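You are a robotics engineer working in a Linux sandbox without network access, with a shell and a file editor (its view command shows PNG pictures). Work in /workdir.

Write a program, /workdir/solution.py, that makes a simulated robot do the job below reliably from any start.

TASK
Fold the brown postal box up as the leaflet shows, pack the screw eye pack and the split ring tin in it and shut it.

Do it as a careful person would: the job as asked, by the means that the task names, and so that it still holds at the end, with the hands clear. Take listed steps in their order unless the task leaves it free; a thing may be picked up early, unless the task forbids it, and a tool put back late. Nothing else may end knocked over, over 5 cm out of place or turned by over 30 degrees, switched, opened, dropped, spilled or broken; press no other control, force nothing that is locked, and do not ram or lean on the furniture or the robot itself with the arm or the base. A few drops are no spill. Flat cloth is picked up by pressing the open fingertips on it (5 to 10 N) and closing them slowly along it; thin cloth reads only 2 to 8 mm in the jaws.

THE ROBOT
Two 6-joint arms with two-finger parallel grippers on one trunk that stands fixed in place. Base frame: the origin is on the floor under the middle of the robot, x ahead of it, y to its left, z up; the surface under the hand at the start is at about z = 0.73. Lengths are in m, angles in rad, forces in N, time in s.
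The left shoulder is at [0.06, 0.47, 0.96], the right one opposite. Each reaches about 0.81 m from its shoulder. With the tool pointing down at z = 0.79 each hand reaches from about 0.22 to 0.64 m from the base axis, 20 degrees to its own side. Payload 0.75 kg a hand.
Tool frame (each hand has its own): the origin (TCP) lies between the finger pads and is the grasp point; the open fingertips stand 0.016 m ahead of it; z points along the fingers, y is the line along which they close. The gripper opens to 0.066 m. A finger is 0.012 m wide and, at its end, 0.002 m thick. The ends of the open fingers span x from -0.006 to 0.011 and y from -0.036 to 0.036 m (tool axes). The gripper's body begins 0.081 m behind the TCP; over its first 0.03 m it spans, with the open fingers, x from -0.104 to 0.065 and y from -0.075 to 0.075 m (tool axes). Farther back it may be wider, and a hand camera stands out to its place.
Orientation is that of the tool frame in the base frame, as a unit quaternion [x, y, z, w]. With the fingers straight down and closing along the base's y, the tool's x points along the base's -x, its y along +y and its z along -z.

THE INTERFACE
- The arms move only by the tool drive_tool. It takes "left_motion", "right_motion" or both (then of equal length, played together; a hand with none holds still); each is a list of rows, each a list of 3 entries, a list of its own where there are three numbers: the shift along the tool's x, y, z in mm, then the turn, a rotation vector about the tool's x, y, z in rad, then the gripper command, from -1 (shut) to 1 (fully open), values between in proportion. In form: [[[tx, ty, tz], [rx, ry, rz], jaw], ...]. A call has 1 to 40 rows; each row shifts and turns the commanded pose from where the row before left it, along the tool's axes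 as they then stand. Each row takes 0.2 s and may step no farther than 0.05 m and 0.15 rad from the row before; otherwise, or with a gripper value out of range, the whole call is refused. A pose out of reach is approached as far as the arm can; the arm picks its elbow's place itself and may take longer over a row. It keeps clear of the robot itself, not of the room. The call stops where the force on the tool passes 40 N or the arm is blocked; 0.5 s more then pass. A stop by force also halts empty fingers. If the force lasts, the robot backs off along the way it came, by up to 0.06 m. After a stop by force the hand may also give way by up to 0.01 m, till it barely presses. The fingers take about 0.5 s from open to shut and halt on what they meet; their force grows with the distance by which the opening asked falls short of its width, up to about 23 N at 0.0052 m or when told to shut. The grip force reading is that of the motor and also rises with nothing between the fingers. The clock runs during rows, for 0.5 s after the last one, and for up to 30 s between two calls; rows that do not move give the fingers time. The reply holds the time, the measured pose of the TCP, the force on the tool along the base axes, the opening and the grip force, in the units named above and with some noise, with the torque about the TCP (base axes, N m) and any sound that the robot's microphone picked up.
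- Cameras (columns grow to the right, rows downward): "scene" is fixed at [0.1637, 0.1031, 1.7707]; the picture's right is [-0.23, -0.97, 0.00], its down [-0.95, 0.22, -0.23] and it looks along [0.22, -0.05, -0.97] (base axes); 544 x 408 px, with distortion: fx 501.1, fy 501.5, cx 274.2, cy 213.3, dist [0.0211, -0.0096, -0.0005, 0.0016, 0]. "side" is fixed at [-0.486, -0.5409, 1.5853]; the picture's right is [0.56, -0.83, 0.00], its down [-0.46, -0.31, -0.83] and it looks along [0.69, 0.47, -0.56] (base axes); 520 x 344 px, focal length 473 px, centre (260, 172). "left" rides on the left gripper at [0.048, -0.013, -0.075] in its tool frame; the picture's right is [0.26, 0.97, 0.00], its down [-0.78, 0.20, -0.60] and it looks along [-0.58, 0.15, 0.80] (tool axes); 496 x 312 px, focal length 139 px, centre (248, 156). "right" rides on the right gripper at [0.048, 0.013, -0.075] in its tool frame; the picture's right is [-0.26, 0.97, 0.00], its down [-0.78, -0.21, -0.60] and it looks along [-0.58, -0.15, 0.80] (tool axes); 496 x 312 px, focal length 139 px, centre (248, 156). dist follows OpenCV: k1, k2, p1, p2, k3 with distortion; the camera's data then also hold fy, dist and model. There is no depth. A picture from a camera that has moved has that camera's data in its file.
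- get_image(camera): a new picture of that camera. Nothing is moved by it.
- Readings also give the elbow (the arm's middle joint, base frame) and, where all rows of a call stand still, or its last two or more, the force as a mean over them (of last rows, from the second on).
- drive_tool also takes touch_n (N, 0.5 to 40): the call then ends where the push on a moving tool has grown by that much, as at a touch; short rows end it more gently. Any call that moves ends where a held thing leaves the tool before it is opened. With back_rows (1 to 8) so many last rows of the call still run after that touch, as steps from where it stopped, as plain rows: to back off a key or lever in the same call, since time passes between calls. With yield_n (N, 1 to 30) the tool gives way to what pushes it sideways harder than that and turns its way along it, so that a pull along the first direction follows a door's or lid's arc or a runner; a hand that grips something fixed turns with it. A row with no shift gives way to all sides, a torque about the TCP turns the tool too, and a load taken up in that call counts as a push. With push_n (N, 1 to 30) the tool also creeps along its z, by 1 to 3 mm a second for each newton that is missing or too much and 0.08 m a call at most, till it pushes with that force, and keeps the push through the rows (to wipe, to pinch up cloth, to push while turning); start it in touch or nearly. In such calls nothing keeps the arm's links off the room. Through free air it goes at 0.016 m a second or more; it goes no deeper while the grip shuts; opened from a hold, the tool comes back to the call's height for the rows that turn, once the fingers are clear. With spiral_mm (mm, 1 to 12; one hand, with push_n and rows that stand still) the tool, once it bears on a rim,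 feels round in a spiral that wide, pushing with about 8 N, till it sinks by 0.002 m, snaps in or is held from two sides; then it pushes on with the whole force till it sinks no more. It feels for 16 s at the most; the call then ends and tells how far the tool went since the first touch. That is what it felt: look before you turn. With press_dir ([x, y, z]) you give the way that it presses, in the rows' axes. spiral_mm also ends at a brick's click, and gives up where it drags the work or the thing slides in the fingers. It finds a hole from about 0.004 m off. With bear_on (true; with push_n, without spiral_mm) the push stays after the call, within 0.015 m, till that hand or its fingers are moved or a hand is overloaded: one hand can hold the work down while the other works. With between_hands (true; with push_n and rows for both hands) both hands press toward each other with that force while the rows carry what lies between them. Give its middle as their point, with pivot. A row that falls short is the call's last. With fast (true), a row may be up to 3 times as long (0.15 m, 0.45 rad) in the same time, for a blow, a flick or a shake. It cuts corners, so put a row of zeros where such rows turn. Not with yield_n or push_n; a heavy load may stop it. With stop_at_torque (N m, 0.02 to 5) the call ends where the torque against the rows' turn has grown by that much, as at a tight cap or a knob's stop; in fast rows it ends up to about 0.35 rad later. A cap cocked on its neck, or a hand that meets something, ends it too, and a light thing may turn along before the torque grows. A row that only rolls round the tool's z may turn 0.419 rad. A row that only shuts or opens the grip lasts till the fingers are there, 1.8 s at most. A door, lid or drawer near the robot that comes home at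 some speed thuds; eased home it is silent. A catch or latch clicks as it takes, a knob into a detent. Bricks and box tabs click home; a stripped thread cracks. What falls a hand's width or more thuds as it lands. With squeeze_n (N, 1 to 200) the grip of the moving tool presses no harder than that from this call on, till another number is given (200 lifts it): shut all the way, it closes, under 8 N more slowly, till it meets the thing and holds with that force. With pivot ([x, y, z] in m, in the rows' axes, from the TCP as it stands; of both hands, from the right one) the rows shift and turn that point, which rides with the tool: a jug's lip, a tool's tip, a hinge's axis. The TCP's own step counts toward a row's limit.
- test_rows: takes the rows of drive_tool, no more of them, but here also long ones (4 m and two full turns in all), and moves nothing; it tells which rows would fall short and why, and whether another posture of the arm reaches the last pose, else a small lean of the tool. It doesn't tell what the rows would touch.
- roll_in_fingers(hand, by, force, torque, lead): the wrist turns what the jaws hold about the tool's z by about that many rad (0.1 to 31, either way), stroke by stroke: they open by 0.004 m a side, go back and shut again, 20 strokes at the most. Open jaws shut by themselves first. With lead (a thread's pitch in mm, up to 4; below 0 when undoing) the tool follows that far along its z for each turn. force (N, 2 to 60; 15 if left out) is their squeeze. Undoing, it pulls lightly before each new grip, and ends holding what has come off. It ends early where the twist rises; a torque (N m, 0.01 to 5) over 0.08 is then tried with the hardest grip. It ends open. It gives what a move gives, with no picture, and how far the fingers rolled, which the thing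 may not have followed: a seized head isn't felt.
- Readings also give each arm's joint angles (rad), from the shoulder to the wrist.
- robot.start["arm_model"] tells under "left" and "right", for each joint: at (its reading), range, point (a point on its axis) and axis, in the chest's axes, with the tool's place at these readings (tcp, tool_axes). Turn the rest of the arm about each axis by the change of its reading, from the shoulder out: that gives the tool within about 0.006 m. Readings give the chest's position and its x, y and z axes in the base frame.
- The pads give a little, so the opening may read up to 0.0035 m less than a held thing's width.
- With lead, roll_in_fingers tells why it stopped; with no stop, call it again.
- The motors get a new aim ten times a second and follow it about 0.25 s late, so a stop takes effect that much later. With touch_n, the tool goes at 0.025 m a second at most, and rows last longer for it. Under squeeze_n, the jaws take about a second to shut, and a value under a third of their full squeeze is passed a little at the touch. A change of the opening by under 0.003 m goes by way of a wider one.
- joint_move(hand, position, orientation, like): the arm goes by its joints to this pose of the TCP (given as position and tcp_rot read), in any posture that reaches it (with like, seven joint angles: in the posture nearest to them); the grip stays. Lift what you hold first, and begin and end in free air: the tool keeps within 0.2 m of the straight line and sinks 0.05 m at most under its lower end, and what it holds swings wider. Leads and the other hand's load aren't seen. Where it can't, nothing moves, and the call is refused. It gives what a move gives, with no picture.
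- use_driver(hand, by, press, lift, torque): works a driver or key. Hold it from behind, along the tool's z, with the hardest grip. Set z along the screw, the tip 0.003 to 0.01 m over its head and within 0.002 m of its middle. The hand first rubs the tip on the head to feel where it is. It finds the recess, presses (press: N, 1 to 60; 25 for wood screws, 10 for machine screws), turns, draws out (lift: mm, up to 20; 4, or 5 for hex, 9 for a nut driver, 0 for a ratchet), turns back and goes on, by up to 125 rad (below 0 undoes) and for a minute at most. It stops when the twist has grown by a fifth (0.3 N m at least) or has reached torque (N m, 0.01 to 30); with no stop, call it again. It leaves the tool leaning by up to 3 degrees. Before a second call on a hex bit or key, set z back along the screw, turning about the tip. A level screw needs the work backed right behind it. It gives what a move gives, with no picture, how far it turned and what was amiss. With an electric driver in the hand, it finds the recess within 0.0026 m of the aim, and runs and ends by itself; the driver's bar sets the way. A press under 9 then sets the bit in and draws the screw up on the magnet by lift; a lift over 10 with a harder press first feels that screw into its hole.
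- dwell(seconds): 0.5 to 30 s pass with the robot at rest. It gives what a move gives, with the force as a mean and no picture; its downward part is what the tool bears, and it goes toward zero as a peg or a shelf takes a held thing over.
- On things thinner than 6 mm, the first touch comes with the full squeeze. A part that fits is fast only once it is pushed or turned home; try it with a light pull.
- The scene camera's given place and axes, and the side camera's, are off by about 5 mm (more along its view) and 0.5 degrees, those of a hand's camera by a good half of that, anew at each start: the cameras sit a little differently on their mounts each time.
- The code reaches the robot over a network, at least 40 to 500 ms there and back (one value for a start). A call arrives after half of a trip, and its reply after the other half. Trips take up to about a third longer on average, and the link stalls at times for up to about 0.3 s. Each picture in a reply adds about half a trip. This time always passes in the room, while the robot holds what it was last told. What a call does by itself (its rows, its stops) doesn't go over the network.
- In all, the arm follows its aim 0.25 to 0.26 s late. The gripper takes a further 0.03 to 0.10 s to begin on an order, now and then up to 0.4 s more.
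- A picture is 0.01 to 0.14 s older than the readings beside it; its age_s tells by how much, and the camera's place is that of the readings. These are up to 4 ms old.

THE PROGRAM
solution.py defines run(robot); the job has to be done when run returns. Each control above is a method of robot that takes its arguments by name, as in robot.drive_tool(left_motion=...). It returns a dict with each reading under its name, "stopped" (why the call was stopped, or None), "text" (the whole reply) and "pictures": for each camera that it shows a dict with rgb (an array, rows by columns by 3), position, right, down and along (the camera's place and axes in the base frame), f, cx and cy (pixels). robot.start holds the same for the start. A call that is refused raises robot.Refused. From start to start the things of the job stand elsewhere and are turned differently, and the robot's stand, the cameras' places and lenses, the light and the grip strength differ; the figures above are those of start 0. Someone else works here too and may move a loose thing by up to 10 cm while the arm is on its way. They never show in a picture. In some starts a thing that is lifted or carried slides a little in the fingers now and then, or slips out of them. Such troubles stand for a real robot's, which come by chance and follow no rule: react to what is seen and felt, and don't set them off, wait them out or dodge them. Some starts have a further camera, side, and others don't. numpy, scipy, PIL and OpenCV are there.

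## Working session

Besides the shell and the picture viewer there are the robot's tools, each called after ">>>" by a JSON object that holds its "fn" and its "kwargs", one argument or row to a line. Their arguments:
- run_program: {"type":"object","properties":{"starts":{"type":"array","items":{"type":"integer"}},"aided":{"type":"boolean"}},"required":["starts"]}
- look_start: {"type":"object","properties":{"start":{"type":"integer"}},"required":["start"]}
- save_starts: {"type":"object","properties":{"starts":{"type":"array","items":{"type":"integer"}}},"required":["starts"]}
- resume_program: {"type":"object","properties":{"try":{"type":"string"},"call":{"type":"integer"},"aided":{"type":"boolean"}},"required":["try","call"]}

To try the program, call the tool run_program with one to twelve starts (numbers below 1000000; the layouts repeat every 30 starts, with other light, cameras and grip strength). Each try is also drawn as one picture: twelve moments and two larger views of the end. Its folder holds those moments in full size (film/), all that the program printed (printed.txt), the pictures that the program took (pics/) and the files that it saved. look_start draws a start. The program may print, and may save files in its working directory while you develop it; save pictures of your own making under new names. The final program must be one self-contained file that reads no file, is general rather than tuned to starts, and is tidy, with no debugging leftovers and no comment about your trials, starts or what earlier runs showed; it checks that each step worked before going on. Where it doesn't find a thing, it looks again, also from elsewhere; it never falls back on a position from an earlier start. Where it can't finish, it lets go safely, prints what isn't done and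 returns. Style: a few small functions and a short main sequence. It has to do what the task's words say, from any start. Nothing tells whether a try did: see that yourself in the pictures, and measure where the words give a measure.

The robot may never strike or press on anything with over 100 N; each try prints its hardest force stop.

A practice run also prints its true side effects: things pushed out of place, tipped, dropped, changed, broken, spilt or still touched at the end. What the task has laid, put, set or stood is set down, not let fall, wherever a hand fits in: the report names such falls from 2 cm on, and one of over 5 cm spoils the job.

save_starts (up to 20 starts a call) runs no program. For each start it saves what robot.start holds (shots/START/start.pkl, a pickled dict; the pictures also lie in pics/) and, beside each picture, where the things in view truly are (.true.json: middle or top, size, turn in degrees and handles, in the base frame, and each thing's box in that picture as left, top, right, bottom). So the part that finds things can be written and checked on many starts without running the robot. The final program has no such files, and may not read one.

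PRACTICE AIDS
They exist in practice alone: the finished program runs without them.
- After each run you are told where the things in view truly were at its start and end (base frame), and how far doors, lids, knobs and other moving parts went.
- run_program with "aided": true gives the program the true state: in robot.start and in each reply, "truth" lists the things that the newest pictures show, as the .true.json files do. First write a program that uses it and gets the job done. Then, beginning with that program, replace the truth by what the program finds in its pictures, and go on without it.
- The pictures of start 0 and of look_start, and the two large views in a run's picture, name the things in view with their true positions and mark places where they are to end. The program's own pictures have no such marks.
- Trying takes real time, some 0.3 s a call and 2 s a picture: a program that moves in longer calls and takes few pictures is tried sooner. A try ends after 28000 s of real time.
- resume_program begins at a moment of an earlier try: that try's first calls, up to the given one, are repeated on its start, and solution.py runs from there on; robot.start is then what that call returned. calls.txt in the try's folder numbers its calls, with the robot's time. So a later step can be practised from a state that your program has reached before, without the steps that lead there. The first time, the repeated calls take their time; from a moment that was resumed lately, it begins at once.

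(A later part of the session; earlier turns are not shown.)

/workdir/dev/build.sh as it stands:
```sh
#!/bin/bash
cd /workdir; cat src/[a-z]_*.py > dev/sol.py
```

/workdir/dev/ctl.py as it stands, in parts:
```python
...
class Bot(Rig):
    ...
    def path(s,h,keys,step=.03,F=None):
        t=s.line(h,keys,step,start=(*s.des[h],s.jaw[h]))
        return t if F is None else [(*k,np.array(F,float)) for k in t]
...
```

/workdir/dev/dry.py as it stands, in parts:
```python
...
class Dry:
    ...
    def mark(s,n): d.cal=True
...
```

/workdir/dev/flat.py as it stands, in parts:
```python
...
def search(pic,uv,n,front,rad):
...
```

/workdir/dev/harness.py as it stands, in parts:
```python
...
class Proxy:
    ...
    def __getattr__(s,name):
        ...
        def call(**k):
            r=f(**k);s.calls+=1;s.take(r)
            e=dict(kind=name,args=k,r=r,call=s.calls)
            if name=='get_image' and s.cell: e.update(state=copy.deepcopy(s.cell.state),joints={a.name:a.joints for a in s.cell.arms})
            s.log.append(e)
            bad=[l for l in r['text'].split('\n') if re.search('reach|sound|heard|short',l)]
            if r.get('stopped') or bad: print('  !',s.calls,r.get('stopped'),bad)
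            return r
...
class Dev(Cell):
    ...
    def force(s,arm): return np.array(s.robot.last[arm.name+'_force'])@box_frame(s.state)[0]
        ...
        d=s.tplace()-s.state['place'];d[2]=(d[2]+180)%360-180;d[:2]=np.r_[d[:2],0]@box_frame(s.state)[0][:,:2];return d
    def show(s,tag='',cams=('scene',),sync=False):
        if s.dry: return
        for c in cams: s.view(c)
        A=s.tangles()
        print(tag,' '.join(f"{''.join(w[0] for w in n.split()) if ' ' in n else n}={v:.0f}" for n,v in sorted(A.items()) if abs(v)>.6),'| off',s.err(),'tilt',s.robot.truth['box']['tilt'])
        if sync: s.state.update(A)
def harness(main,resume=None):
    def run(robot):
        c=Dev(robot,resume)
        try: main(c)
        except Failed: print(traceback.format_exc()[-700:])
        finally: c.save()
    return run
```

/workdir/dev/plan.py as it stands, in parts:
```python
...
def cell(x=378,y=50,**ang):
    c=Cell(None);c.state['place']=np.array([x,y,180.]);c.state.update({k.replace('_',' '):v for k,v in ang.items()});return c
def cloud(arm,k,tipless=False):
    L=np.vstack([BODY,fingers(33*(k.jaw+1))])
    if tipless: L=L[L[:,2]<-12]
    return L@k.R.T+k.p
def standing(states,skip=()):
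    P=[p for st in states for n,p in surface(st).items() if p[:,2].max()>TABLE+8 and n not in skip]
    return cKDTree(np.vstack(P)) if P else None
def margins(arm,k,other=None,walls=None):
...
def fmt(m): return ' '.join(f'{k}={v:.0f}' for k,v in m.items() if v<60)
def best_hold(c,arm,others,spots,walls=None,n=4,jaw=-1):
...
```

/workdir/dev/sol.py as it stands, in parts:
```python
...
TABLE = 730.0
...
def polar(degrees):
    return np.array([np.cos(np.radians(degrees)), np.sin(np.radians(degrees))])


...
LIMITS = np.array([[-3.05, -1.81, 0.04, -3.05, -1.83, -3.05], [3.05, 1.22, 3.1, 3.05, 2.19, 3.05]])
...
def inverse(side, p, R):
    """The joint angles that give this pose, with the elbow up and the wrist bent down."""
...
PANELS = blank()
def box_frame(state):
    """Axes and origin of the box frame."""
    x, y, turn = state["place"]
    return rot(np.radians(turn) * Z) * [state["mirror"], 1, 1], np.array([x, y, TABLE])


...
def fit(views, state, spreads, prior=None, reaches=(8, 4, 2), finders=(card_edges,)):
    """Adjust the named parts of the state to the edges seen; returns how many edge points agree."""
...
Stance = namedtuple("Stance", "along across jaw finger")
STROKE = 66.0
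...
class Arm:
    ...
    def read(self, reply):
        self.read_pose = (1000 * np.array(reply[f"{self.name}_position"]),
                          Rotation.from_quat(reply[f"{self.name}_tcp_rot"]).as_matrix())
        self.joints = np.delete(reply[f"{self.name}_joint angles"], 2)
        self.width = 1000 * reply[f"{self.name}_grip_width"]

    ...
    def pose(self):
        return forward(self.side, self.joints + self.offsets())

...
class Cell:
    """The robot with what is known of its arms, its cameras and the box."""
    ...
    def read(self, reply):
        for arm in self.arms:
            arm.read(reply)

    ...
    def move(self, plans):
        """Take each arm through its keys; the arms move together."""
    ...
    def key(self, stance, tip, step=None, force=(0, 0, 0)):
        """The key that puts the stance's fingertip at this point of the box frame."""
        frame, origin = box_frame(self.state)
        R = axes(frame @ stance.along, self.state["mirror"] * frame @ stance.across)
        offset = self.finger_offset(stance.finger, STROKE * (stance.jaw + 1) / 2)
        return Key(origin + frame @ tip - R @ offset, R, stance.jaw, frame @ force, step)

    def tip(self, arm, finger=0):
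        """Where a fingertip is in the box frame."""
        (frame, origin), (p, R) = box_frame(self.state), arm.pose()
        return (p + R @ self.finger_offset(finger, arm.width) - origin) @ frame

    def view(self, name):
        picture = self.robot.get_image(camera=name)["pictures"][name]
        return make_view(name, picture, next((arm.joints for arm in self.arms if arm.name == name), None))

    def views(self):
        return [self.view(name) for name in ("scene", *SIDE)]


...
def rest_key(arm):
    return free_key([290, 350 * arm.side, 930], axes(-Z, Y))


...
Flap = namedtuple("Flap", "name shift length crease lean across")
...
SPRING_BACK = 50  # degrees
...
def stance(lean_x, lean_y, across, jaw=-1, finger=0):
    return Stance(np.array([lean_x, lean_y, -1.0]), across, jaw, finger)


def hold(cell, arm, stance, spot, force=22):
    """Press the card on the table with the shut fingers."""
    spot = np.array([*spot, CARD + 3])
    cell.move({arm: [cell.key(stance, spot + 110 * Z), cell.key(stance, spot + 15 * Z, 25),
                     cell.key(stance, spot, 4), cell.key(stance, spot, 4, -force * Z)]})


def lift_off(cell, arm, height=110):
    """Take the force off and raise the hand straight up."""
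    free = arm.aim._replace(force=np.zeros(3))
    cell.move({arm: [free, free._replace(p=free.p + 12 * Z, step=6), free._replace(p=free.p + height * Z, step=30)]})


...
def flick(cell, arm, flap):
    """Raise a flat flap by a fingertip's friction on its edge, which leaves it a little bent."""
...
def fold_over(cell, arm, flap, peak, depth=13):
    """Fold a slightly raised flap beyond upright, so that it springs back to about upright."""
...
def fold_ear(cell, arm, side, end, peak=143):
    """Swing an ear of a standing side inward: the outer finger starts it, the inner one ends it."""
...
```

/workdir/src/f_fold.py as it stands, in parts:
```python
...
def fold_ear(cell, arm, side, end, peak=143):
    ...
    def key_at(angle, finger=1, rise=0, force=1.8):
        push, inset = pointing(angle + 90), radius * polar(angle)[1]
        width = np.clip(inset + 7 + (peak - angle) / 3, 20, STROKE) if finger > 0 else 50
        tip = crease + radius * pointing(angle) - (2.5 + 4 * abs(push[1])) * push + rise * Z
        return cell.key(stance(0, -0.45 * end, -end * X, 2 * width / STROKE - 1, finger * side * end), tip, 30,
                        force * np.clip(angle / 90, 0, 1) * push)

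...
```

```bash
cd /workdir; cat > tmp/dl.py <<'EOF'
import sys,pickle; sys.path.insert(0,'/workdir/dev')
from sol import *
np.set_printoptions(precision=1,suppress=True,linewidth=200)
L=pickle.load(open(f'runs/{sys.argv[1]}/log.pkl','rb'));i0,i1=int(sys.argv[2]),int(sys.argv[3])
for k,e in enumerate(L):
    if not i0<=e['call']<=i1 or e['kind']=='get_image': continue
    st=next((x['state'] for x in L[k:] if 'state' in x),None);c=Cell(None);c.state.update(st);c.read(e['r'])
    for a in c.arms:
        if a.name+'_motion' in e['args'] or e['kind']!='drive_tool':
            low=min((a.pose()[0]+a.pose()[1]@[x,s*(a.width/2+t),z])[2]-TABLE for x,z in((7.9,16.4),(-1.7,15.2)) for s in(1,-1) for t in(0,2))
            print(e['call'],a.name[0],len(e['args'].get(a.name+'_motion',[])),c.tip(a,1),c.tip(a,-1),'low',round(low,1),np.array(e['r'][a.name+'_force'])@box_frame(st)[0])
EOF
python3 tmp/dl.py 026_start21 42 46;  python3 tmp/dl.py 026_start21 60 69
```

```text
42 l 22 [-164.7   -1.7    4.4] [-97.6  -1.5  13.6] low 1.5 [ 9.3 -6.1  5.3]
43 l 8 [-158.7   -3.2    4.4] [-91.3  -3.7  14. ] low 1.5 [-10.7  -2.1   9.1]
44 l 11 [-120.2   -1.2   96.9] [-53.2  -1.7 106.3] low 94.0 [-0.8  0.3 -5.6]
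46 l 10 [-164.7   -3.3    4.9] [-97.6  -2.9  14.3] low 1.9 [ 8.5 -7.   4.7]
61 r 31 [-36.6  26.5   3.7] [-34.8  25.7   4.1] low 2.0 [-1.8 -0.3 20.5]
62 l 23 [96.1 -0.2 13.2] [163.4  -0.4   3.8] low 1.5 [ 4.5 -6.8  4.1]
63 l 8 [88.3 -1.3 12.1] [155.7  -0.6   2.8] low 0.5 [16.6 -8.2  8.1]
64 l 11 [ 56.4   0.7 106.1] [123.8  -0.2  96.8] low 94.6 [-0.4 -0.  -5.7]
66 l 10 [98.5  2.8 14.5] [165.8   2.1   4.9] low 2.6 [ 4.4 -5.9  4.5]
67 l 19 [-10.   -8.1  39.5] [57.3 -7.1 30.3] low 28.0 [ 9.2 -8.   4. ]
68 l 10 [ -9.4 -11.1  36.2] [57.9 -9.8 26.9] low 24.6 [-3.3  4.3  0.7]
69 l 10 [ -5.5 -10.7  37.9] [61.9 -9.5 28.7] low 26.4 [-3.7  5.3 -0.7]
```

```bash
cd /workdir; cat > src/g_roll.py <<'EOF'
def roll_keys(cell, start):
    """Keys that raise the front wall with the inner finger and roll the inner wall over and down."""
    foot, top = PANELS["front wall"].hinge, np.array([0, -66.5, 60.5])
    keys = []

    def up(angle):
        return polar(angle) @ [-Y, Z]

    def add(tip, tilt, width, force):
        pose = Stance(-up(90 - tilt), Y, 2 * width / STROKE - 1, 1)
        keys.append(cell.key(pose, tip, 30, force))

    for angle in np.linspace(start, 90, 10):
        tilt = np.interp(angle, [30, 90], [44, 28])
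        tip = foot + 123 * up(angle) - 20 * up(max(angle, 115 - tilt)) - 3 * up(angle + 90)
        add(np.maximum(tip, [-np.inf, -np.inf, 6]), tilt, 0,
            2.5 * min(1, (angle - start) / SPRING_BACK) * up(angle + 90) - 3 * np.clip((70 - angle) / 40, 0, 1) * up(angle))
    for roll in range(10, 181, 10):
        tip = top + 6.5 * up(90 + roll / 2) + 40 * up(90 + roll) - 2.5 * up(180 + roll)
        width = min(roll * 0.8, tip[1] + 67 + np.interp(roll, [90, 150], [16, 0]), STROKE)
        add(tip, np.interp(roll, [0, 70], [28, 0]), width,
            np.interp(roll, [0, 60, 110, 160], [2.5, 5, 5, 0]) * up(180 + roll))
    return keys


EOF
dev/build.sh; cat > tmp/p1.py <<'EOF'
import sys; sys.path.insert(0,'/workdir/dev')
from plan import *
c=cell(418,0,near_side=85,far_side=85,near_back_ear=85,far_back_ear=85);c.state['place'][2]=174;F,B=c.front,c.back
ks=roll_keys(c,13);M=[margins(F,k) for k in ks];print(fmt({k:min(m[k] for m in M) for k in M[0]}))
for spots in ([(0,10)],[(0,25)],[(0,40)],[(40,10),(-40,10)]):
    best_hold(c,B,[cloud(F,k) for k in ks[9::2]+ks[-1:]],spots,standing([c.state]),n=3)
EOF
python3 tmp/p1.py
```

```text
Traceback (most recent call last):
  File "/workdir/tmp/p1.py", line 4, in <module>
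    ks=roll_keys(c,13);M=[margins(F,k) for k in ks];print(fmt({k:min(m[k] for m in M) for k in M[0]}))
                                                                 ~~~^^^^^^^^^^^^^^^^^
  File "/workdir/tmp/p1.py", line 4, in <genexpr>
    ks=roll_keys(c,13);M=[margins(F,k) for k in ks];print(fmt({k:min(m[k] for m in M) for k in M[0]}))
                                                                     ~^^^
TypeError: 'NoneType' object is not subscriptable
```

```bash
cd /workdir; cat > tmp/p2.py <<'EOF'
import sys; sys.path.insert(0,'/workdir/dev')
from plan import *
import sol
c=cell(418,0);c.state['place'][2]=174;F,B=c.front,c.back
sol.LIMITS*=10;sol.LIMITS[0,2]=-1
for k in roll_keys(c,13)[::3]: print(inverse(1,k.p,k.R),round(k.jaw,2))
EOF
python3 tmp/p2.py
```

```text
[0.35 0.74 1.81 1.2  0.81 2.42] -1.0
[0.41 0.61 1.8  1.07 0.81 2.64] -1.0
[0.54 0.55 1.69 0.81 0.8  3.02] -1.0
[ 0.68  0.6   1.5   0.55  0.85 -2.9 ] -1.0
[ 0.76  0.67  1.31  0.26  1.   -2.61] -0.27
[ 0.84  0.79  1.11  0.06  1.2  -2.43] 0.45
[ 0.86  0.86  1.04  0.    1.24 -2.39] 0.85
[ 0.86  0.9   1.04  0.    1.2  -2.39] 0.52
[ 0.86  0.92  1.06  0.    1.16 -2.39] -0.12
[ 0.84  0.91  1.11  0.    1.12 -2.4 ] -0.71
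```

```bash
cd /workdir; sed -i 's/Stance(-up(90 - tilt), Y, 2 \* width \/ STROKE - 1, 1)/Stance(-up(90 - tilt), -Y, 2 * width \/ STROKE - 1, -1)/' src/g_roll.py; dev/build.sh; python3 tmp/p1.py
```

```text
lim=28 reach=47 table=27
    (0, 10) [-0.  -1.3 -1. ] 300 q5=49 lim=35 table=14 hands=19 walls=21
    (0, 10) [-0.   -1.05 -1.  ] 120 q5=41 lim=38 table=22 hands=13 walls=22
    (0, 10) [ 0.3 -1.3 -1. ] 60 lim=29 table=15 hands=16 walls=13
    (0, 25) [-0.   -1.05 -1.  ] 120 q5=42 lim=40 table=22 hands=22 walls=25
    (0, 25) [-0.   -1.05 -1.  ] 240 q5=43 lim=39 table=22 hands=17 walls=25
    (0, 25) [-0.   -1.05 -1.  ] 300 q5=42 lim=39 table=23 hands=16 walls=23
    (0, 40) [-0.   -1.05 -1.  ] 300 q5=44 lim=42 table=23 hands=28 walls=38
    (0, 40) [-0.  -0.8 -1. ] 180 q5=37 lim=44 table=26 hands=22 walls=45
    (0, 40) [-0.   -1.05 -1.  ] 240 q5=44 lim=41 table=22 hands=30 walls=43
    (-40, 10) [-0.3  -1.05 -1.  ] 240 q5=24 lim=36 table=15 hands=16 walls=13
    (40, 10) [ 0.3  -1.05 -1.  ] 120 q5=59 lim=36 table=15 hands=18 walls=13
    (40, 10) [ 0.3  -1.05 -1.  ] 300 lim=35 table=16 hands=15 walls=13
```

```bash
cd /workdir; python3 - <<'EOF'
p='dev/harness.py';s=open(p).read()
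s=s.replace("def show(s,tag='',cams=('scene',),sync=False):","def show(s,tag='',cams=None,sync=False):").replace("        for c in cams: s.view(c)","        for c in cams if cams is not None else ('scene','left','right') if sync else ('scene',): s.view(c)")
s=s.replace("""''.join(w[0] for w in n.split()) if ' ' in n else n}""","""''.join(w[0] for w in n.split()) if ' ' in n and 'wing' not in n else n.replace(' ','')}""")
s=s.replace("re.search('reach|sound|heard|short',l)","re.search('reach|ound|heard|short|click|thud',l)")
open(p,'w').write(s)
EOF
cat > solution.py <<'EOF'
import sys; sys.path.insert(0,'/workdir/dev')
from harness import *
def place(c): fit(c.views(),c.state,{'place':[10,10,3]},reaches=(12,6,3,2));c.show('fit',())
def main(c):
    F,B=c.front,c.back
    HB=stance(0,-.6,np.r_[polar(150),0]);HF=stance(0,.6,np.r_[polar(30),0])
    hold(c,B,HB,(-35,25));c.state['near side']=11
    fold_over(c,F,Flap('near side',0,59,126,.4,-X),138);c.state['near side']=85;c.show('fold',sync=True)
    lift_off(c,B);c.move({B:[rest_key(B)]});place(c);c.mark('sides')
    for end,(arm,oth,H) in ((1,(B,F,HF)),(-1,(F,B,HB))):
        hold(c,oth,H,(0,-45*end),15)
        for s in (1,-1): fold_ear(c,arm,s,end,149);c.state[('near' if s>0 else 'far')+(' back ear' if end>0 else ' front ear')]=90;c.show('ear',sync=True)
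        lift_off(c,oth);c.move({F:[rest_key(F)],B:[rest_key(B)]});place(c);c.mark(f'ears{end}')
    hold(c,B,stance(0,-1.05,np.r_[polar(120),0]),(0,25),24)
    flick(c,F,Flap('front wall',0,123,190,0,-Y));c.state['front wall']=13;c.show('flick',sync=True);c.mark('flick')
run=harness(main,('026_start21','sides'))
EOF
python3 dev/dry.py 21
```

```text
dry ok 182 s
  main:12/fold_ear:782 right near back ear 1; right far back ear 2; left near front ear 1; left leaflet -4; left far front ear 3
  fold_ear:785/bend_to:729 right near side 1; right near back ear 2; right leaflet -5; right far side 1; right far back ear 2; left near side 1; left near front ear 2; left leaflet -28; left far side 1; left far front ear 2
  fold_ear:785/bend_to:734 right near side 1; right near back ear 1; right far side 3; left near side 0; left near front ear 2; left far side 3
  main:12/fold_ear:786 right near side 1; right near back ear 2; right far side 1; right far back ear 1; left near side 1; left near front ear 2; left far side 1; left far front ear 1
```

```bash
cd /workdir; sed -i 's|width = np.clip(inset + 7 + (peak - angle) / 3, 20, STROKE) if finger > 0 else 50|width = min(inset + np.interp(angle, [100, peak], [21, 7]), STROKE) if finger > 0 else 50|' src/f_fold.py; python3 dev/dry.py 21 | grep -o "[a-z]* leaflet [-0-9]*"
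```

```text
left leaflet -4
left leaflet -11
```

>>> {"fn": "resume_program", "kwargs": {
  "try": "026_start21",
  "call": 78,
  "aided": true
}}

```text
start 21: the program ran to its end; ended at 330 s after 80 calls; force stops 0; side effects: post box is still touched; picture: runs/027_start21/film.png
truly, at the start (base frame, m): brown postal box middle [0.38, 0.053, 0.731], turned -175.0 degrees; screw eye pack middle [0.415, 0.415, 0.738], turned 89.0 degrees; brown postal box inside top [0.38, 0.051, 0.733], turned -175.0 degrees; split ring tin middle [0.426, -0.306, 0.738], turned 172.0 degrees; brown postal box inner wall middle [0.366, 0.214, 0.731], turned to -0.0 degrees (shut 90.0, open 0.0); brown postal box wall top middle [0.369, 0.181, 0.731], turned to -0.0 degrees (shut 90.0, open 0.0); brown postal box front wall middle [0.372, 0.149, 0.731], turned to -0.0 degrees (shut 90.0, open 0.0); brown postal box lid middle [0.396, -0.134, 0.731], turned to -0.0 degrees (shut 90.0, open 0.0); brown postal box back wall middle [0.388, -0.043, 0.731], turned to -0.0 degrees (shut 90.0, open 0.0); brown postal box right lid wing middle [0.283, -0.147, 0.731], turned to 0.0 degrees (shut 90.0, open 0.0); brown postal box right back ear middle [0.262, -0.051, 0.731], turned to 0.0 degrees (shut 90.0, open 0.0); brown postal box right front ear middle [0.246, 0.134, 0.731], turned to -0.0 degrees (shut 90.0, open 0.0); brown postal box left front ear middle [0.497, 0.156, 0.731], turned to -0.0 degrees (shut 90.0, open 0.0); brown postal box lid flap middle [0.404, -0.22, 0.731], turned to -0.0 degrees (shut 90.0, open 0.0); brown postal box right side middle [0.254, 0.042, 0.731], turned to -0.0 degrees (shut 90.0, open 0.0); brown postal box left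 lid wing middle [0.51, -0.127, 0.731], turned to 0.0 degrees (shut 90.0, open 0.0)
truly, at the end (base frame, m): brown postal box middle [0.424, 0.006, 0.731], turned 177.0 degrees; screw eye pack middle [0.415, 0.415, 0.738], turned 89.0 degrees; brown postal box inside top [0.423, 0.004, 0.733], turned 177.0 degrees; split ring tin middle [0.426, -0.321, 0.738], turned 167.0 degrees; brown postal box back wall middle [0.418, -0.091, 0.731], turned to 0.1 degrees (shut 90.0, open 0.0); brown postal box right back ear middle [0.347, -0.055, 0.766], turned to 86.3 degrees (shut 90.0, open 0.0); brown postal box left back ear middle [0.492, -0.064, 0.765], turned to 85.4 degrees (shut 90.0, open 0.0); brown postal box right side middle [0.322, 0.011, 0.761], turned to 78.9 degrees (shut 90.0, open 0.0); brown postal box left side middle [0.524, 0.0, 0.761], turned to 81.3 degrees (shut 90.0, open 0.0); brown postal box right front ear middle [0.354, 0.075, 0.766], turned to 85.2 degrees (shut 90.0, open 0.0); brown postal box left front ear middle [0.499, 0.068, 0.765], turned to 83.7 degrees (shut 90.0, open 0.0); brown postal box front wall middle [0.429, 0.1, 0.743], turned to 22.0 degrees (shut 90.0, open 0.0); brown postal box lid middle [0.413, -0.181, 0.732], turned to -0.1 degrees (shut 90.0, open 0.0); brown postal box inner wall middle [0.432, 0.16, 0.767], turned to 0.1 degrees (shut 90.0, open 0.0); brown postal box wall top middle [0.431, 0.13, 0.755], turned to -0.2 degrees (shut 90.0, open 0.0); brown postal box right lid wing middle [0.299, -0.178, 0.732], turned to 0.1 degrees (shut 90.0, open 0.0)
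truly, parts that move: brown postal box inner wall turns from 90 (shut) to 0 (open) degrees: -0 at the start, -0 to 0.2 on the way, 0.1 at the end; brown postal box wall top turns from 90 (shut) to 0 (open) degrees: -0 at the start, -0.2 to 0.6 on the way, -0.2 at the end; brown postal box front wall turns from 90 (shut) to 0 (open) degrees: -0 at the start, -0.1 to 22 on the way, 22 at the end; brown postal box lid turns from 90 (shut) to 0 (open) degrees: -0 at the start, -0.2 to 0.1 on the way, -0.1 at the end; brown postal box back wall turns from 90 (shut) to 0 (open) degrees: -0 at the start, -0.1 to 0.2 on the way, 0.1 at the end; brown postal box right lid wing turns from 90 (shut) to 0 (open) degrees: 0 at the start, 0 to 0.2 on the way, 0.1 at the end; brown postal box right back ear turns from 90 (shut) to 0 (open) degrees: 0 at the start, -10.1 to 153 on the way, 86.3 at the end; brown postal box right front ear turns from 90 (shut) to 0 (open) degrees: -0 at the start, -10.1 to 152 on the way, 85.2 at the end
  137  139  139  139 peak fs=80 nbe=-10 nfe=-10 ns=140 | off [-5.8 -4.7  1. ] tilt 0
fold fs=80 ns=82 | off [-5.8 -4.7  1. ] tilt 0
fit fs=80 ns=82 | off [-5.6 -5.3  0.9] tilt 0
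MARK sides 94 t 189
 first fs=80 nbe=54 ns=80 | off [-5.6 -5.3  0.9] tilt 0
  155  152  151  151 peak fs=80 nbe=148 ns=75 | off [-5.6 -5.3  0.9] tilt 0
ear fs=80 nbe=86 ns=78 | off [-5.6 -5.3  0.9] tilt 0
 first fbe=53 fs=79 nbe=86 ns=78 | off [-5.6 -5.3  0.9] tilt 0
  152  150  152  150 peak fbe=145 fs=78 nbe=86 ns=78 | off [-5.6 -5.3  0.9] tilt 0
ear fbe=86 fs=81 nbe=86 ns=78 | off [-5.6 -5.3  0.9] tilt 0
fit fbe=85 fs=81 nbe=86 ns=78 | off [-5.1 -5.4  1.2] tilt 0
MARK ears1 123 t 254
 first fbe=85 fs=81 nbe=86 nfe=53 ns=81 | off [-5.1 -5.4  1.2] tilt 0
  155  155  151  149 peak fbe=85 fs=81 nbe=86 nfe=144 ns=75 | off [-5.1 -5.4  1.2] tilt 0
ear fbe=85 fs=81 nbe=86 nfe=85 ns=79 | off [-5.1 -5.4  1.2] tilt 0
 first fbe=85 ffe=52 fs=80 nbe=86 nfe=85 ns=79 | off [-5.1 -5.4  1.2] tilt 0
  151  151  150  150 peak fbe=85 ffe=142 fs=79 nbe=86 nfe=85 ns=79 | off [-5.1 -5.4  1.2] tilt 0
ear fbe=85 ffe=84 fs=81 nbe=86 nfe=85 ns=79 | off [-5.1 -5.4  1.2] tilt 0
fit fbe=85 ffe=84 fs=81 nbe=86 nfe=85 ns=79 | off [-6.  -5.5  1.1] tilt 0
MARK ears-1 151 t 313
flick fbe=85 ffe=84 fs=81 fw=22 nbe=86 nfe=85 ns=79 | off [-6.  -5.5  1.1] tilt 0
MARK flick 158 t 330
```

```bash
cd /workdir
cat > solution.py <<'EOF'
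import sys; sys.path.insert(0,'/workdir/dev')
from harness import *
def place(c): fit(c.views(),c.state,{'place':[10,10,3]},reaches=(12,6,3,2));c.show('fit',())
def main(c):
    F,B=c.front,c.back
    ks=roll_keys(c,c.state['front wall']);k=ks[0]._replace(p=ks[0].p-14*box_frame(c.state)[0][:,1])
    c.move({F:[k._replace(p=k.p+90*Z,step=None),k._replace(step=20)]})
    def st(t):
        print(t,c.tip(F,-1),round(F.width),c.force(F),end=' ');c.show('',('scene','side','left'))
    for i,j in ((0,10),(10,15),(15,19),(19,22),(22,25),(25,28)):
        c.move({F:ks[i:j]});st(j)
    c.move({F:[ks[-1]._replace(jaw=-1)]*4});st('pinch');c.mark('pinch')
    c.move({F:[ks[-1]._replace(jaw=0,p=ks[-1].p)]*3});st('open')
    lift_off(c,F);st('off');c.mark('rolled')
run=harness(main,('027_start21','flick'))
EOF
python3 dev/dry.py 21
```

```text
dry ok 20 s
```

>>> {"fn": "resume_program", "kwargs": {
  "try": "027_start21",
  "call": 158,
  "aided": true
}}

```text
start 21: the program ran to its end; ended at 354 s after 37 calls; force stops 0; side effects: post box is still touched; picture: runs/028_start21/film.png
truly, at the start (base frame, m): brown postal box middle [0.38, 0.053, 0.731], turned -175.0 degrees; screw eye pack middle [0.415, 0.415, 0.738], turned 89.0 degrees; brown postal box inside top [0.38, 0.051, 0.733], turned -175.0 degrees; split ring tin middle [0.426, -0.306, 0.738], turned 172.0 degrees; brown postal box inner wall middle [0.366, 0.214, 0.731], turned to -0.0 degrees (shut 90.0, open 0.0); brown postal box wall top middle [0.369, 0.181, 0.731], turned to -0.0 degrees (shut 90.0, open 0.0); brown postal box front wall middle [0.372, 0.149, 0.731], turned to -0.0 degrees (shut 90.0, open 0.0); brown postal box lid middle [0.396, -0.134, 0.731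], turned to -0.0 degrees (shut 90.0, open 0.0); brown postal box back wall middle [0.388, -0.043, 0.731], turned to -0.0 degrees (shut 90.0, open 0.0); brown postal box right lid wing middle [0.283, -0.147, 0.731], turned to 0.0 degrees (shut 90.0, open 0.0); brown postal box right back ear middle [0.262, -0.051, 0.731], turned to 0.0 degrees (shut 90.0, open 0.0); brown postal box right front ear middle [0.246, 0.134, 0.731], turned to -0.0 degrees (shut 90.0, open 0.0); brown postal box left front ear middle [0.497, 0.156, 0.731], turned to -0.0 degrees (shut 90.0, open 0.0); brown postal box lid flap middle [0.404, -0.22, 0.731], turned to -0.0 degrees (shut 90.0, open 0.0); brown postal box right side middle [0.254, 0.042, 0.731], turned to -0.0 degrees (shut 90.0, open 0.0); brown postal box left lid wing middle [0.51, -0.127, 0.731], turned to 0.0 degrees (shut 90.0, open 0.0)
truly, at the end (base frame, m): brown postal box middle [0.424, 0.006, 0.731], turned 177.0 degrees; screw eye pack middle [0.415, 0.415, 0.738], turned 89.0 degrees; brown postal box inside top [0.424, 0.004, 0.733], turned 177.0 degrees; split ring tin middle [0.426, -0.321, 0.738], turned 167.0 degrees; brown postal box back wall middle [0.418, -0.091, 0.731], turned to 0.1 degrees (shut 90.0, open 0.0); brown postal box right back ear middle [0.349, -0.055, 0.764], turned to 86.3 degrees (shut 90.0, open 0.0); brown postal box inner wall middle [0.428, 0.086, 0.8], turned to 68.1 degrees (shut 90.0, open 0.0); brown postal box left back ear middle [0.491, -0.064, 0.765], turned to 85.3 degrees (shut 90.0, open 0.0); brown postal box wall top middle [0.43, 0.11, 0.781], turned to 28.6 degrees (shut 90.0, open 0.0); brown postal box right side middle [0.324, 0.011, 0.761], turned to 82.9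 degrees (shut 90.0, open 0.0); brown postal box left side middle [0.524, 0.0, 0.761], turned to 82.0 degrees (shut 90.0, open 0.0); brown postal box front wall middle [0.429, 0.091, 0.755], turned to 50.8 degrees (shut 90.0, open 0.0); brown postal box right front ear middle [0.357, 0.075, 0.764], turned to 85.3 degrees (shut 90.0, open 0.0); brown postal box left front ear middle [0.499, 0.068, 0.765], turned to 83.7 degrees (shut 90.0, open 0.0); brown postal box lid middle [0.413, -0.181, 0.732], turned to -0.1 degrees (shut 90.0, open 0.0); brown postal box right lid wing middle [0.299, -0.178, 0.732], turned to 0.1 degrees (shut 90.0, open 0.0)
truly, parts that move: brown postal box inner wall turns from 90 (shut) to 0 (open) degrees: -0 at the start, -0 to 121.9 on the way, 68.1 at the end; brown postal box wall top turns from 90 (shut) to 0 (open) degrees: -0 at the start, -0.2 to 58.1 on the way, 28.6 at the end; brown postal box front wall turns from 90 (shut) to 0 (open) degrees: -0 at the start, -0 to 93.2 on the way, 50.8 at the end; brown postal box lid turns from 90 (shut) to 0 (open) degrees: -0 at the start, -0.2 to -0 on the way, -0.1 at the end; brown postal box back wall turns from 90 (shut) to 0 (open) degrees: -0 at the start, -0 to 0.2 on the way, 0.1 at the end; brown postal box right lid wing turns from 90 (shut) to 0 (open) degrees: 0 at the start, 0 to 0.2 on the way, 0.1 at the end; brown postal box right back ear turns from 90 (shut) to 0 (open) degrees: 0 at the start, -10.1 to 153 on the way, 86.3 at the end; brown postal box right front ear turns from 90 (shut) to 0 (open) degrees: -0 at the start, -10.1 to 152 on the way, 85.3 at the end
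10 [  2.2 -67.7 103.6] 0 [ 9.1 -8.1  1.9]  fbe=85 ffe=88 fs=80 fw=84 iw=5 nbe=86 nfe=88 ns=79 wt=6 | off [-6.  -5.5  1.1] tilt 0
15 [  2.3 -30.5  95.9] 40 [  8.  -10.2   5.1]  fbe=85 ffe=108 fs=80 fw=93 iw=13 nbe=86 nfe=106 ns=79 wt=28 | off [-6.  -5.5  1.1] tilt 0
19 [  2.9 -18.4  68. ] 62 [ 4.5 -5.3  8.3]  fbe=85 ffe=102 fs=82 fw=91 iw=38 nbe=86 nfe=104 ns=82 wt=49 | off [-6.  -5.5  1.1] tilt 0
22 [  2.5 -19.2  58.8] 50 [10.3 -6.  17.1]  fbe=85 ffe=100 fs=83 fw=92 iw=68 nbe=86 nfe=102 ns=83 wt=35 | off [-6.  -5.5  1.1] tilt 0
25 [ -2.9 -35.   38. ] 30 [ 3.8 -1.5 11.4]  fbe=85 ffe=89 fs=85 fw=89 iw=101 nbe=86 nfe=89 ns=85 wt=42 | off [-6.1 -4.5  1.1] tilt 0
28 [ -3.1 -43.9  37.3] 20 [-6.5 10.   5.4]  fbe=85 ffe=90 fs=86 fw=89 iw=113 nbe=86 nfe=90 ns=86 wt=46 | off [-6.1 -4.5  1.1] tilt 0
pinch [ -2.3 -54.9  33.7] 8 [ 0.4  0.6 12.4]  fbe=85 ffe=90 fs=88 fw=90 iw=121 nbe=86 nfe=90 ns=88 wt=58 | off [-6.1 -4.5  1.1] tilt 0
MARK pinch 187 t 349
open [  1.5 -44.7  19.7] 33 [ 8.2 -7.1  3.5]  fbe=85 ffe=90 fs=88 fw=90 iw=118 nbe=86 nfe=90 ns=88 wt=48 | off [-6.1 -4.5  1.1] tilt 0
off [  0.7 -48.8 129.6] 33 [-0.9  0.4 -4.7]  fbe=85 ffe=84 fs=82 fw=51 iw=68 nbe=86 nfe=85 ns=83 wt=29 | off [-6.  -5.5  1.1] tilt 0
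MARK rolled 195 t 353
```

```bash
cd /workdir; python3 - <<'EOF'
p='src/g_roll.py';s=open(p).read()
a=s.index('    for roll in range')
s=s[:a]+'''    for roll in range(10, 181, 10):
        radius = np.interp(roll, [40, 180], [34, 50])
        tip = top + 6.5 * up(90 + min(0.6 * roll, 90)) + radius * up(90 + roll) - 2.5 * up(180 + roll)
        width = min(roll, tip[1] + 67 + np.interp(roll, [125, 165], [20, 0]), STROKE)
        push = np.interp(roll, [0, 60, 130, 170], [2.5, 6, 6, 0]) * up(180 + roll)
        add(tip, np.interp(roll, [0, 70], [28, 0]), width, push + np.interp(roll, [40, 90], [0, 4]) * up(90 + roll))
    return keys


'''
open(p,'w').write(s)
EOF
sed -i 's/((0,10),(10,15),(15,19),(19,22),(22,25),(25,28))/((0,19),(19,22),(22,24),(24,26),(26,28))/' solution.py; python3 dev/dry.py 21
```

```text
dry ok 19 s
```

>>> {"fn": "resume_program", "kwargs": {
  "try": "027_start21",
  "call": 158,
  "aided": true
}}

```text
start 21: the program ran to its end; ended at 341 s after 10 calls; force stops 1, the hardest at 40 N; side effects: post box is still touched; post box inner is still touched; picture: runs/029_start21/film.png
truly, at the start (base frame, m): brown postal box middle [0.38, 0.053, 0.731], turned -175.0 degrees; screw eye pack middle [0.415, 0.415, 0.738], turned 89.0 degrees; brown postal box inside top [0.38, 0.051, 0.733], turned -175.0 degrees; split ring tin middle [0.426, -0.306, 0.738], turned 172.0 degrees; brown postal box inner wall middle [0.366, 0.214, 0.731], turned to -0.0 degrees (shut 90.0, open 0.0); brown postal box wall top middle [0.369, 0.181, 0.731], turned to -0.0 degrees (shut 90.0, open 0.0); brown postal box front wall middle [0.372, 0.149, 0.731], turned to -0.0 degrees (shut 90.0, open 0.0); brown postal box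 lid middle [0.396, -0.134, 0.731], turned to -0.0 degrees (shut 90.0, open 0.0); brown postal box back wall middle [0.388, -0.043, 0.731], turned to -0.0 degrees (shut 90.0, open 0.0); brown postal box right lid wing middle [0.283, -0.147, 0.731], turned to 0.0 degrees (shut 90.0, open 0.0); brown postal box right back ear middle [0.262, -0.051, 0.731], turned to 0.0 degrees (shut 90.0, open 0.0); brown postal box right front ear middle [0.246, 0.134, 0.731], turned to -0.0 degrees (shut 90.0, open 0.0); brown postal box left front ear middle [0.497, 0.156, 0.731], turned to -0.0 degrees (shut 90.0, open 0.0); brown postal box lid flap middle [0.404, -0.22, 0.731], turned to -0.0 degrees (shut 90.0, open 0.0); brown postal box right side middle [0.254, 0.042, 0.731], turned to -0.0 degrees (shut 90.0, open 0.0); brown postal box left lid wing middle [0.51, -0.127, 0.731], turned to 0.0 degrees (shut 90.0, open 0.0)
truly, at the end (base frame, m): brown postal box middle [0.424, 0.005, 0.731], turned 177.0 degrees; screw eye pack middle [0.415, 0.415, 0.738], turned 89.0 degrees; brown postal box inside top [0.424, 0.003, 0.733], turned 177.0 degrees; split ring tin middle [0.426, -0.322, 0.738], turned 167.0 degrees; brown postal box wall top middle [0.428, 0.066, 0.793], turned to 39.7 degrees (shut 90.0, open 0.0); brown postal box inner wall middle [0.426, 0.034, 0.794], turned to 49.1 degrees (shut 90.0, open 0.0); brown postal box front wall middle [0.428, 0.07, 0.761], turned to 93.2 degrees (shut 90.0, open 0.0); brown postal box back wall middle [0.418, -0.091, 0.732], turned to 0.1 degrees (shut 90.0, open 0.0); brown postal box right back ear middle [0.348, -0.056, 0.765], turned to 86.3 degrees (shut 90.0, open 0.0); brown postal box left back ear middle [0.492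, -0.065, 0.765], turned to 85.3 degrees (shut 90.0, open 0.0); brown postal box left front ear middle [0.501, 0.052, 0.765], turned to 113.2 degrees (shut 90.0, open 0.0); brown postal box right front ear middle [0.353, 0.062, 0.765], turned to 111.1 degrees (shut 90.0, open 0.0); brown postal box right side middle [0.323, 0.011, 0.761], turned to 81.1 degrees (shut 90.0, open 0.0); brown postal box left side middle [0.525, -0.001, 0.761], turned to 81.1 degrees (shut 90.0, open 0.0); brown postal box lid middle [0.413, -0.182, 0.732], turned to -0.2 degrees (shut 90.0, open 0.0); brown postal box right lid wing middle [0.3, -0.179, 0.732], turned to 0.1 degrees (shut 90.0, open 0.0)
truly, parts that move: brown postal box inner wall turns from 90 (shut) to 0 (open) degrees: -0 at the start, -0 to 52.9 on the way, 49.1 at the end; brown postal box wall top turns from 90 (shut) to 0 (open) degrees: -0 at the start, -0.2 to 51.1 on the way, 39.7 at the end; brown postal box front wall turns from 90 (shut) to 0 (open) degrees: -0 at the start, -0 to 93.9 on the way, 93.2 at the end; brown postal box lid turns from 90 (shut) to 0 (open) degrees: -0 at the start, -0.2 to -0 on the way, -0.2 at the end; brown postal box back wall turns from 90 (shut) to 0 (open) degrees: -0 at the start, -0 to 0.2 on the way, 0.1 at the end; brown postal box right lid wing turns from 90 (shut) to 0 (open) degrees: 0 at the start, 0 to 0.1 on the way, 0.1 at the end; brown postal box right back ear turns from 90 (shut) to 0 (open) degrees: 0 at the start, 0 to 86.3 on the way, 86.3 at the end; brown postal box right front ear turns from 90 (shut) to 0 (open) degrees: -0 at the start, -0 to 112.2 on the way, 111.1 at the end
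19 [  2.1 -16.9  71.5] 65 [  9.5 -13.2  12. ]  fbe=85 ffe=114 fs=80 fw=94 iw=27 nbe=86 nfe=112 ns=80 wt=51 | off [-6.  -5.5  1.1] tilt 0
22 [  1.5 -17.9  65.8] 64 [ 4.7 -4.7 32.8]  fbe=85 ffe=113 fs=81 fw=94 iw=53 nbe=86 nfe=111 ns=80 wt=36 | off [-6.1 -4.5  1.1] tilt 0
  ! 168 stopped in row 2 (left hand): the force on the tool passed its limit at 40 N (the readings are from after the stop); the commanded pose is now the measured one []
Traceback (most recent call last):
  File "/workdir/dev/harness.py", line 56, in run
    try: main(c)
         ~~~~^^^
  File "solution.py", line 11, in main
    c.move({F:ks[i:j]});st(j)
    ~~~~~~^^^^^^^^^^^^^
  File "/workdir/dev/sol.py", line 534, in move
    raise Stopped(reply["stopped"])
sol.Stopped: stopped in row 2 (left hand): the force on the tool passed its limit at 40 N (the readings are from after the stop); the commanded pose is now the measured one
```

```bash
cd /workdir; ls; ls src dev tmp runs | head -100
```

```text
dev
pics
runs
shots
solution.py
src
start0
tmp
dev:
__pycache__
build.sh
ctl.py
dry.py
flat.py
harness.py
lib.py
plan.py
sol.py

runs:
003_start0
004_start0
004_start17
005_start21
005_start26
006_start21
007_start21
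008_start21
009_start21
010_start21
011_start21
012_start21
013_start21
014_start21
015_start21
016_start21
017_start21
018_start21
019_start21
020_start21
021_start21
022_start14
022_start2
022_start21
023_start14
023_start21
024_start21
025_start21
026_start21
027_start21
028_start21
029_start21

src:
a_model.py
b_vision.py
c_motion.py
d_setup.py
e_drag.py
f_fold.py
g_roll.py

tmp:
ba.pkl
ba.py
blank.png
cal.py
cal2.py
dl.py
fing.py
fric.py
fric2.py
fz.py
gr.py
jo.py
kp.py
lf.py
lf1.png
lf2.png
m.png
mont.py
obs.pkl
ov.py
ov0.png
ov1.png
ov2.png
p1.py
p2.py
q.py
rect.py
t_find.py
t_leaf.py
```

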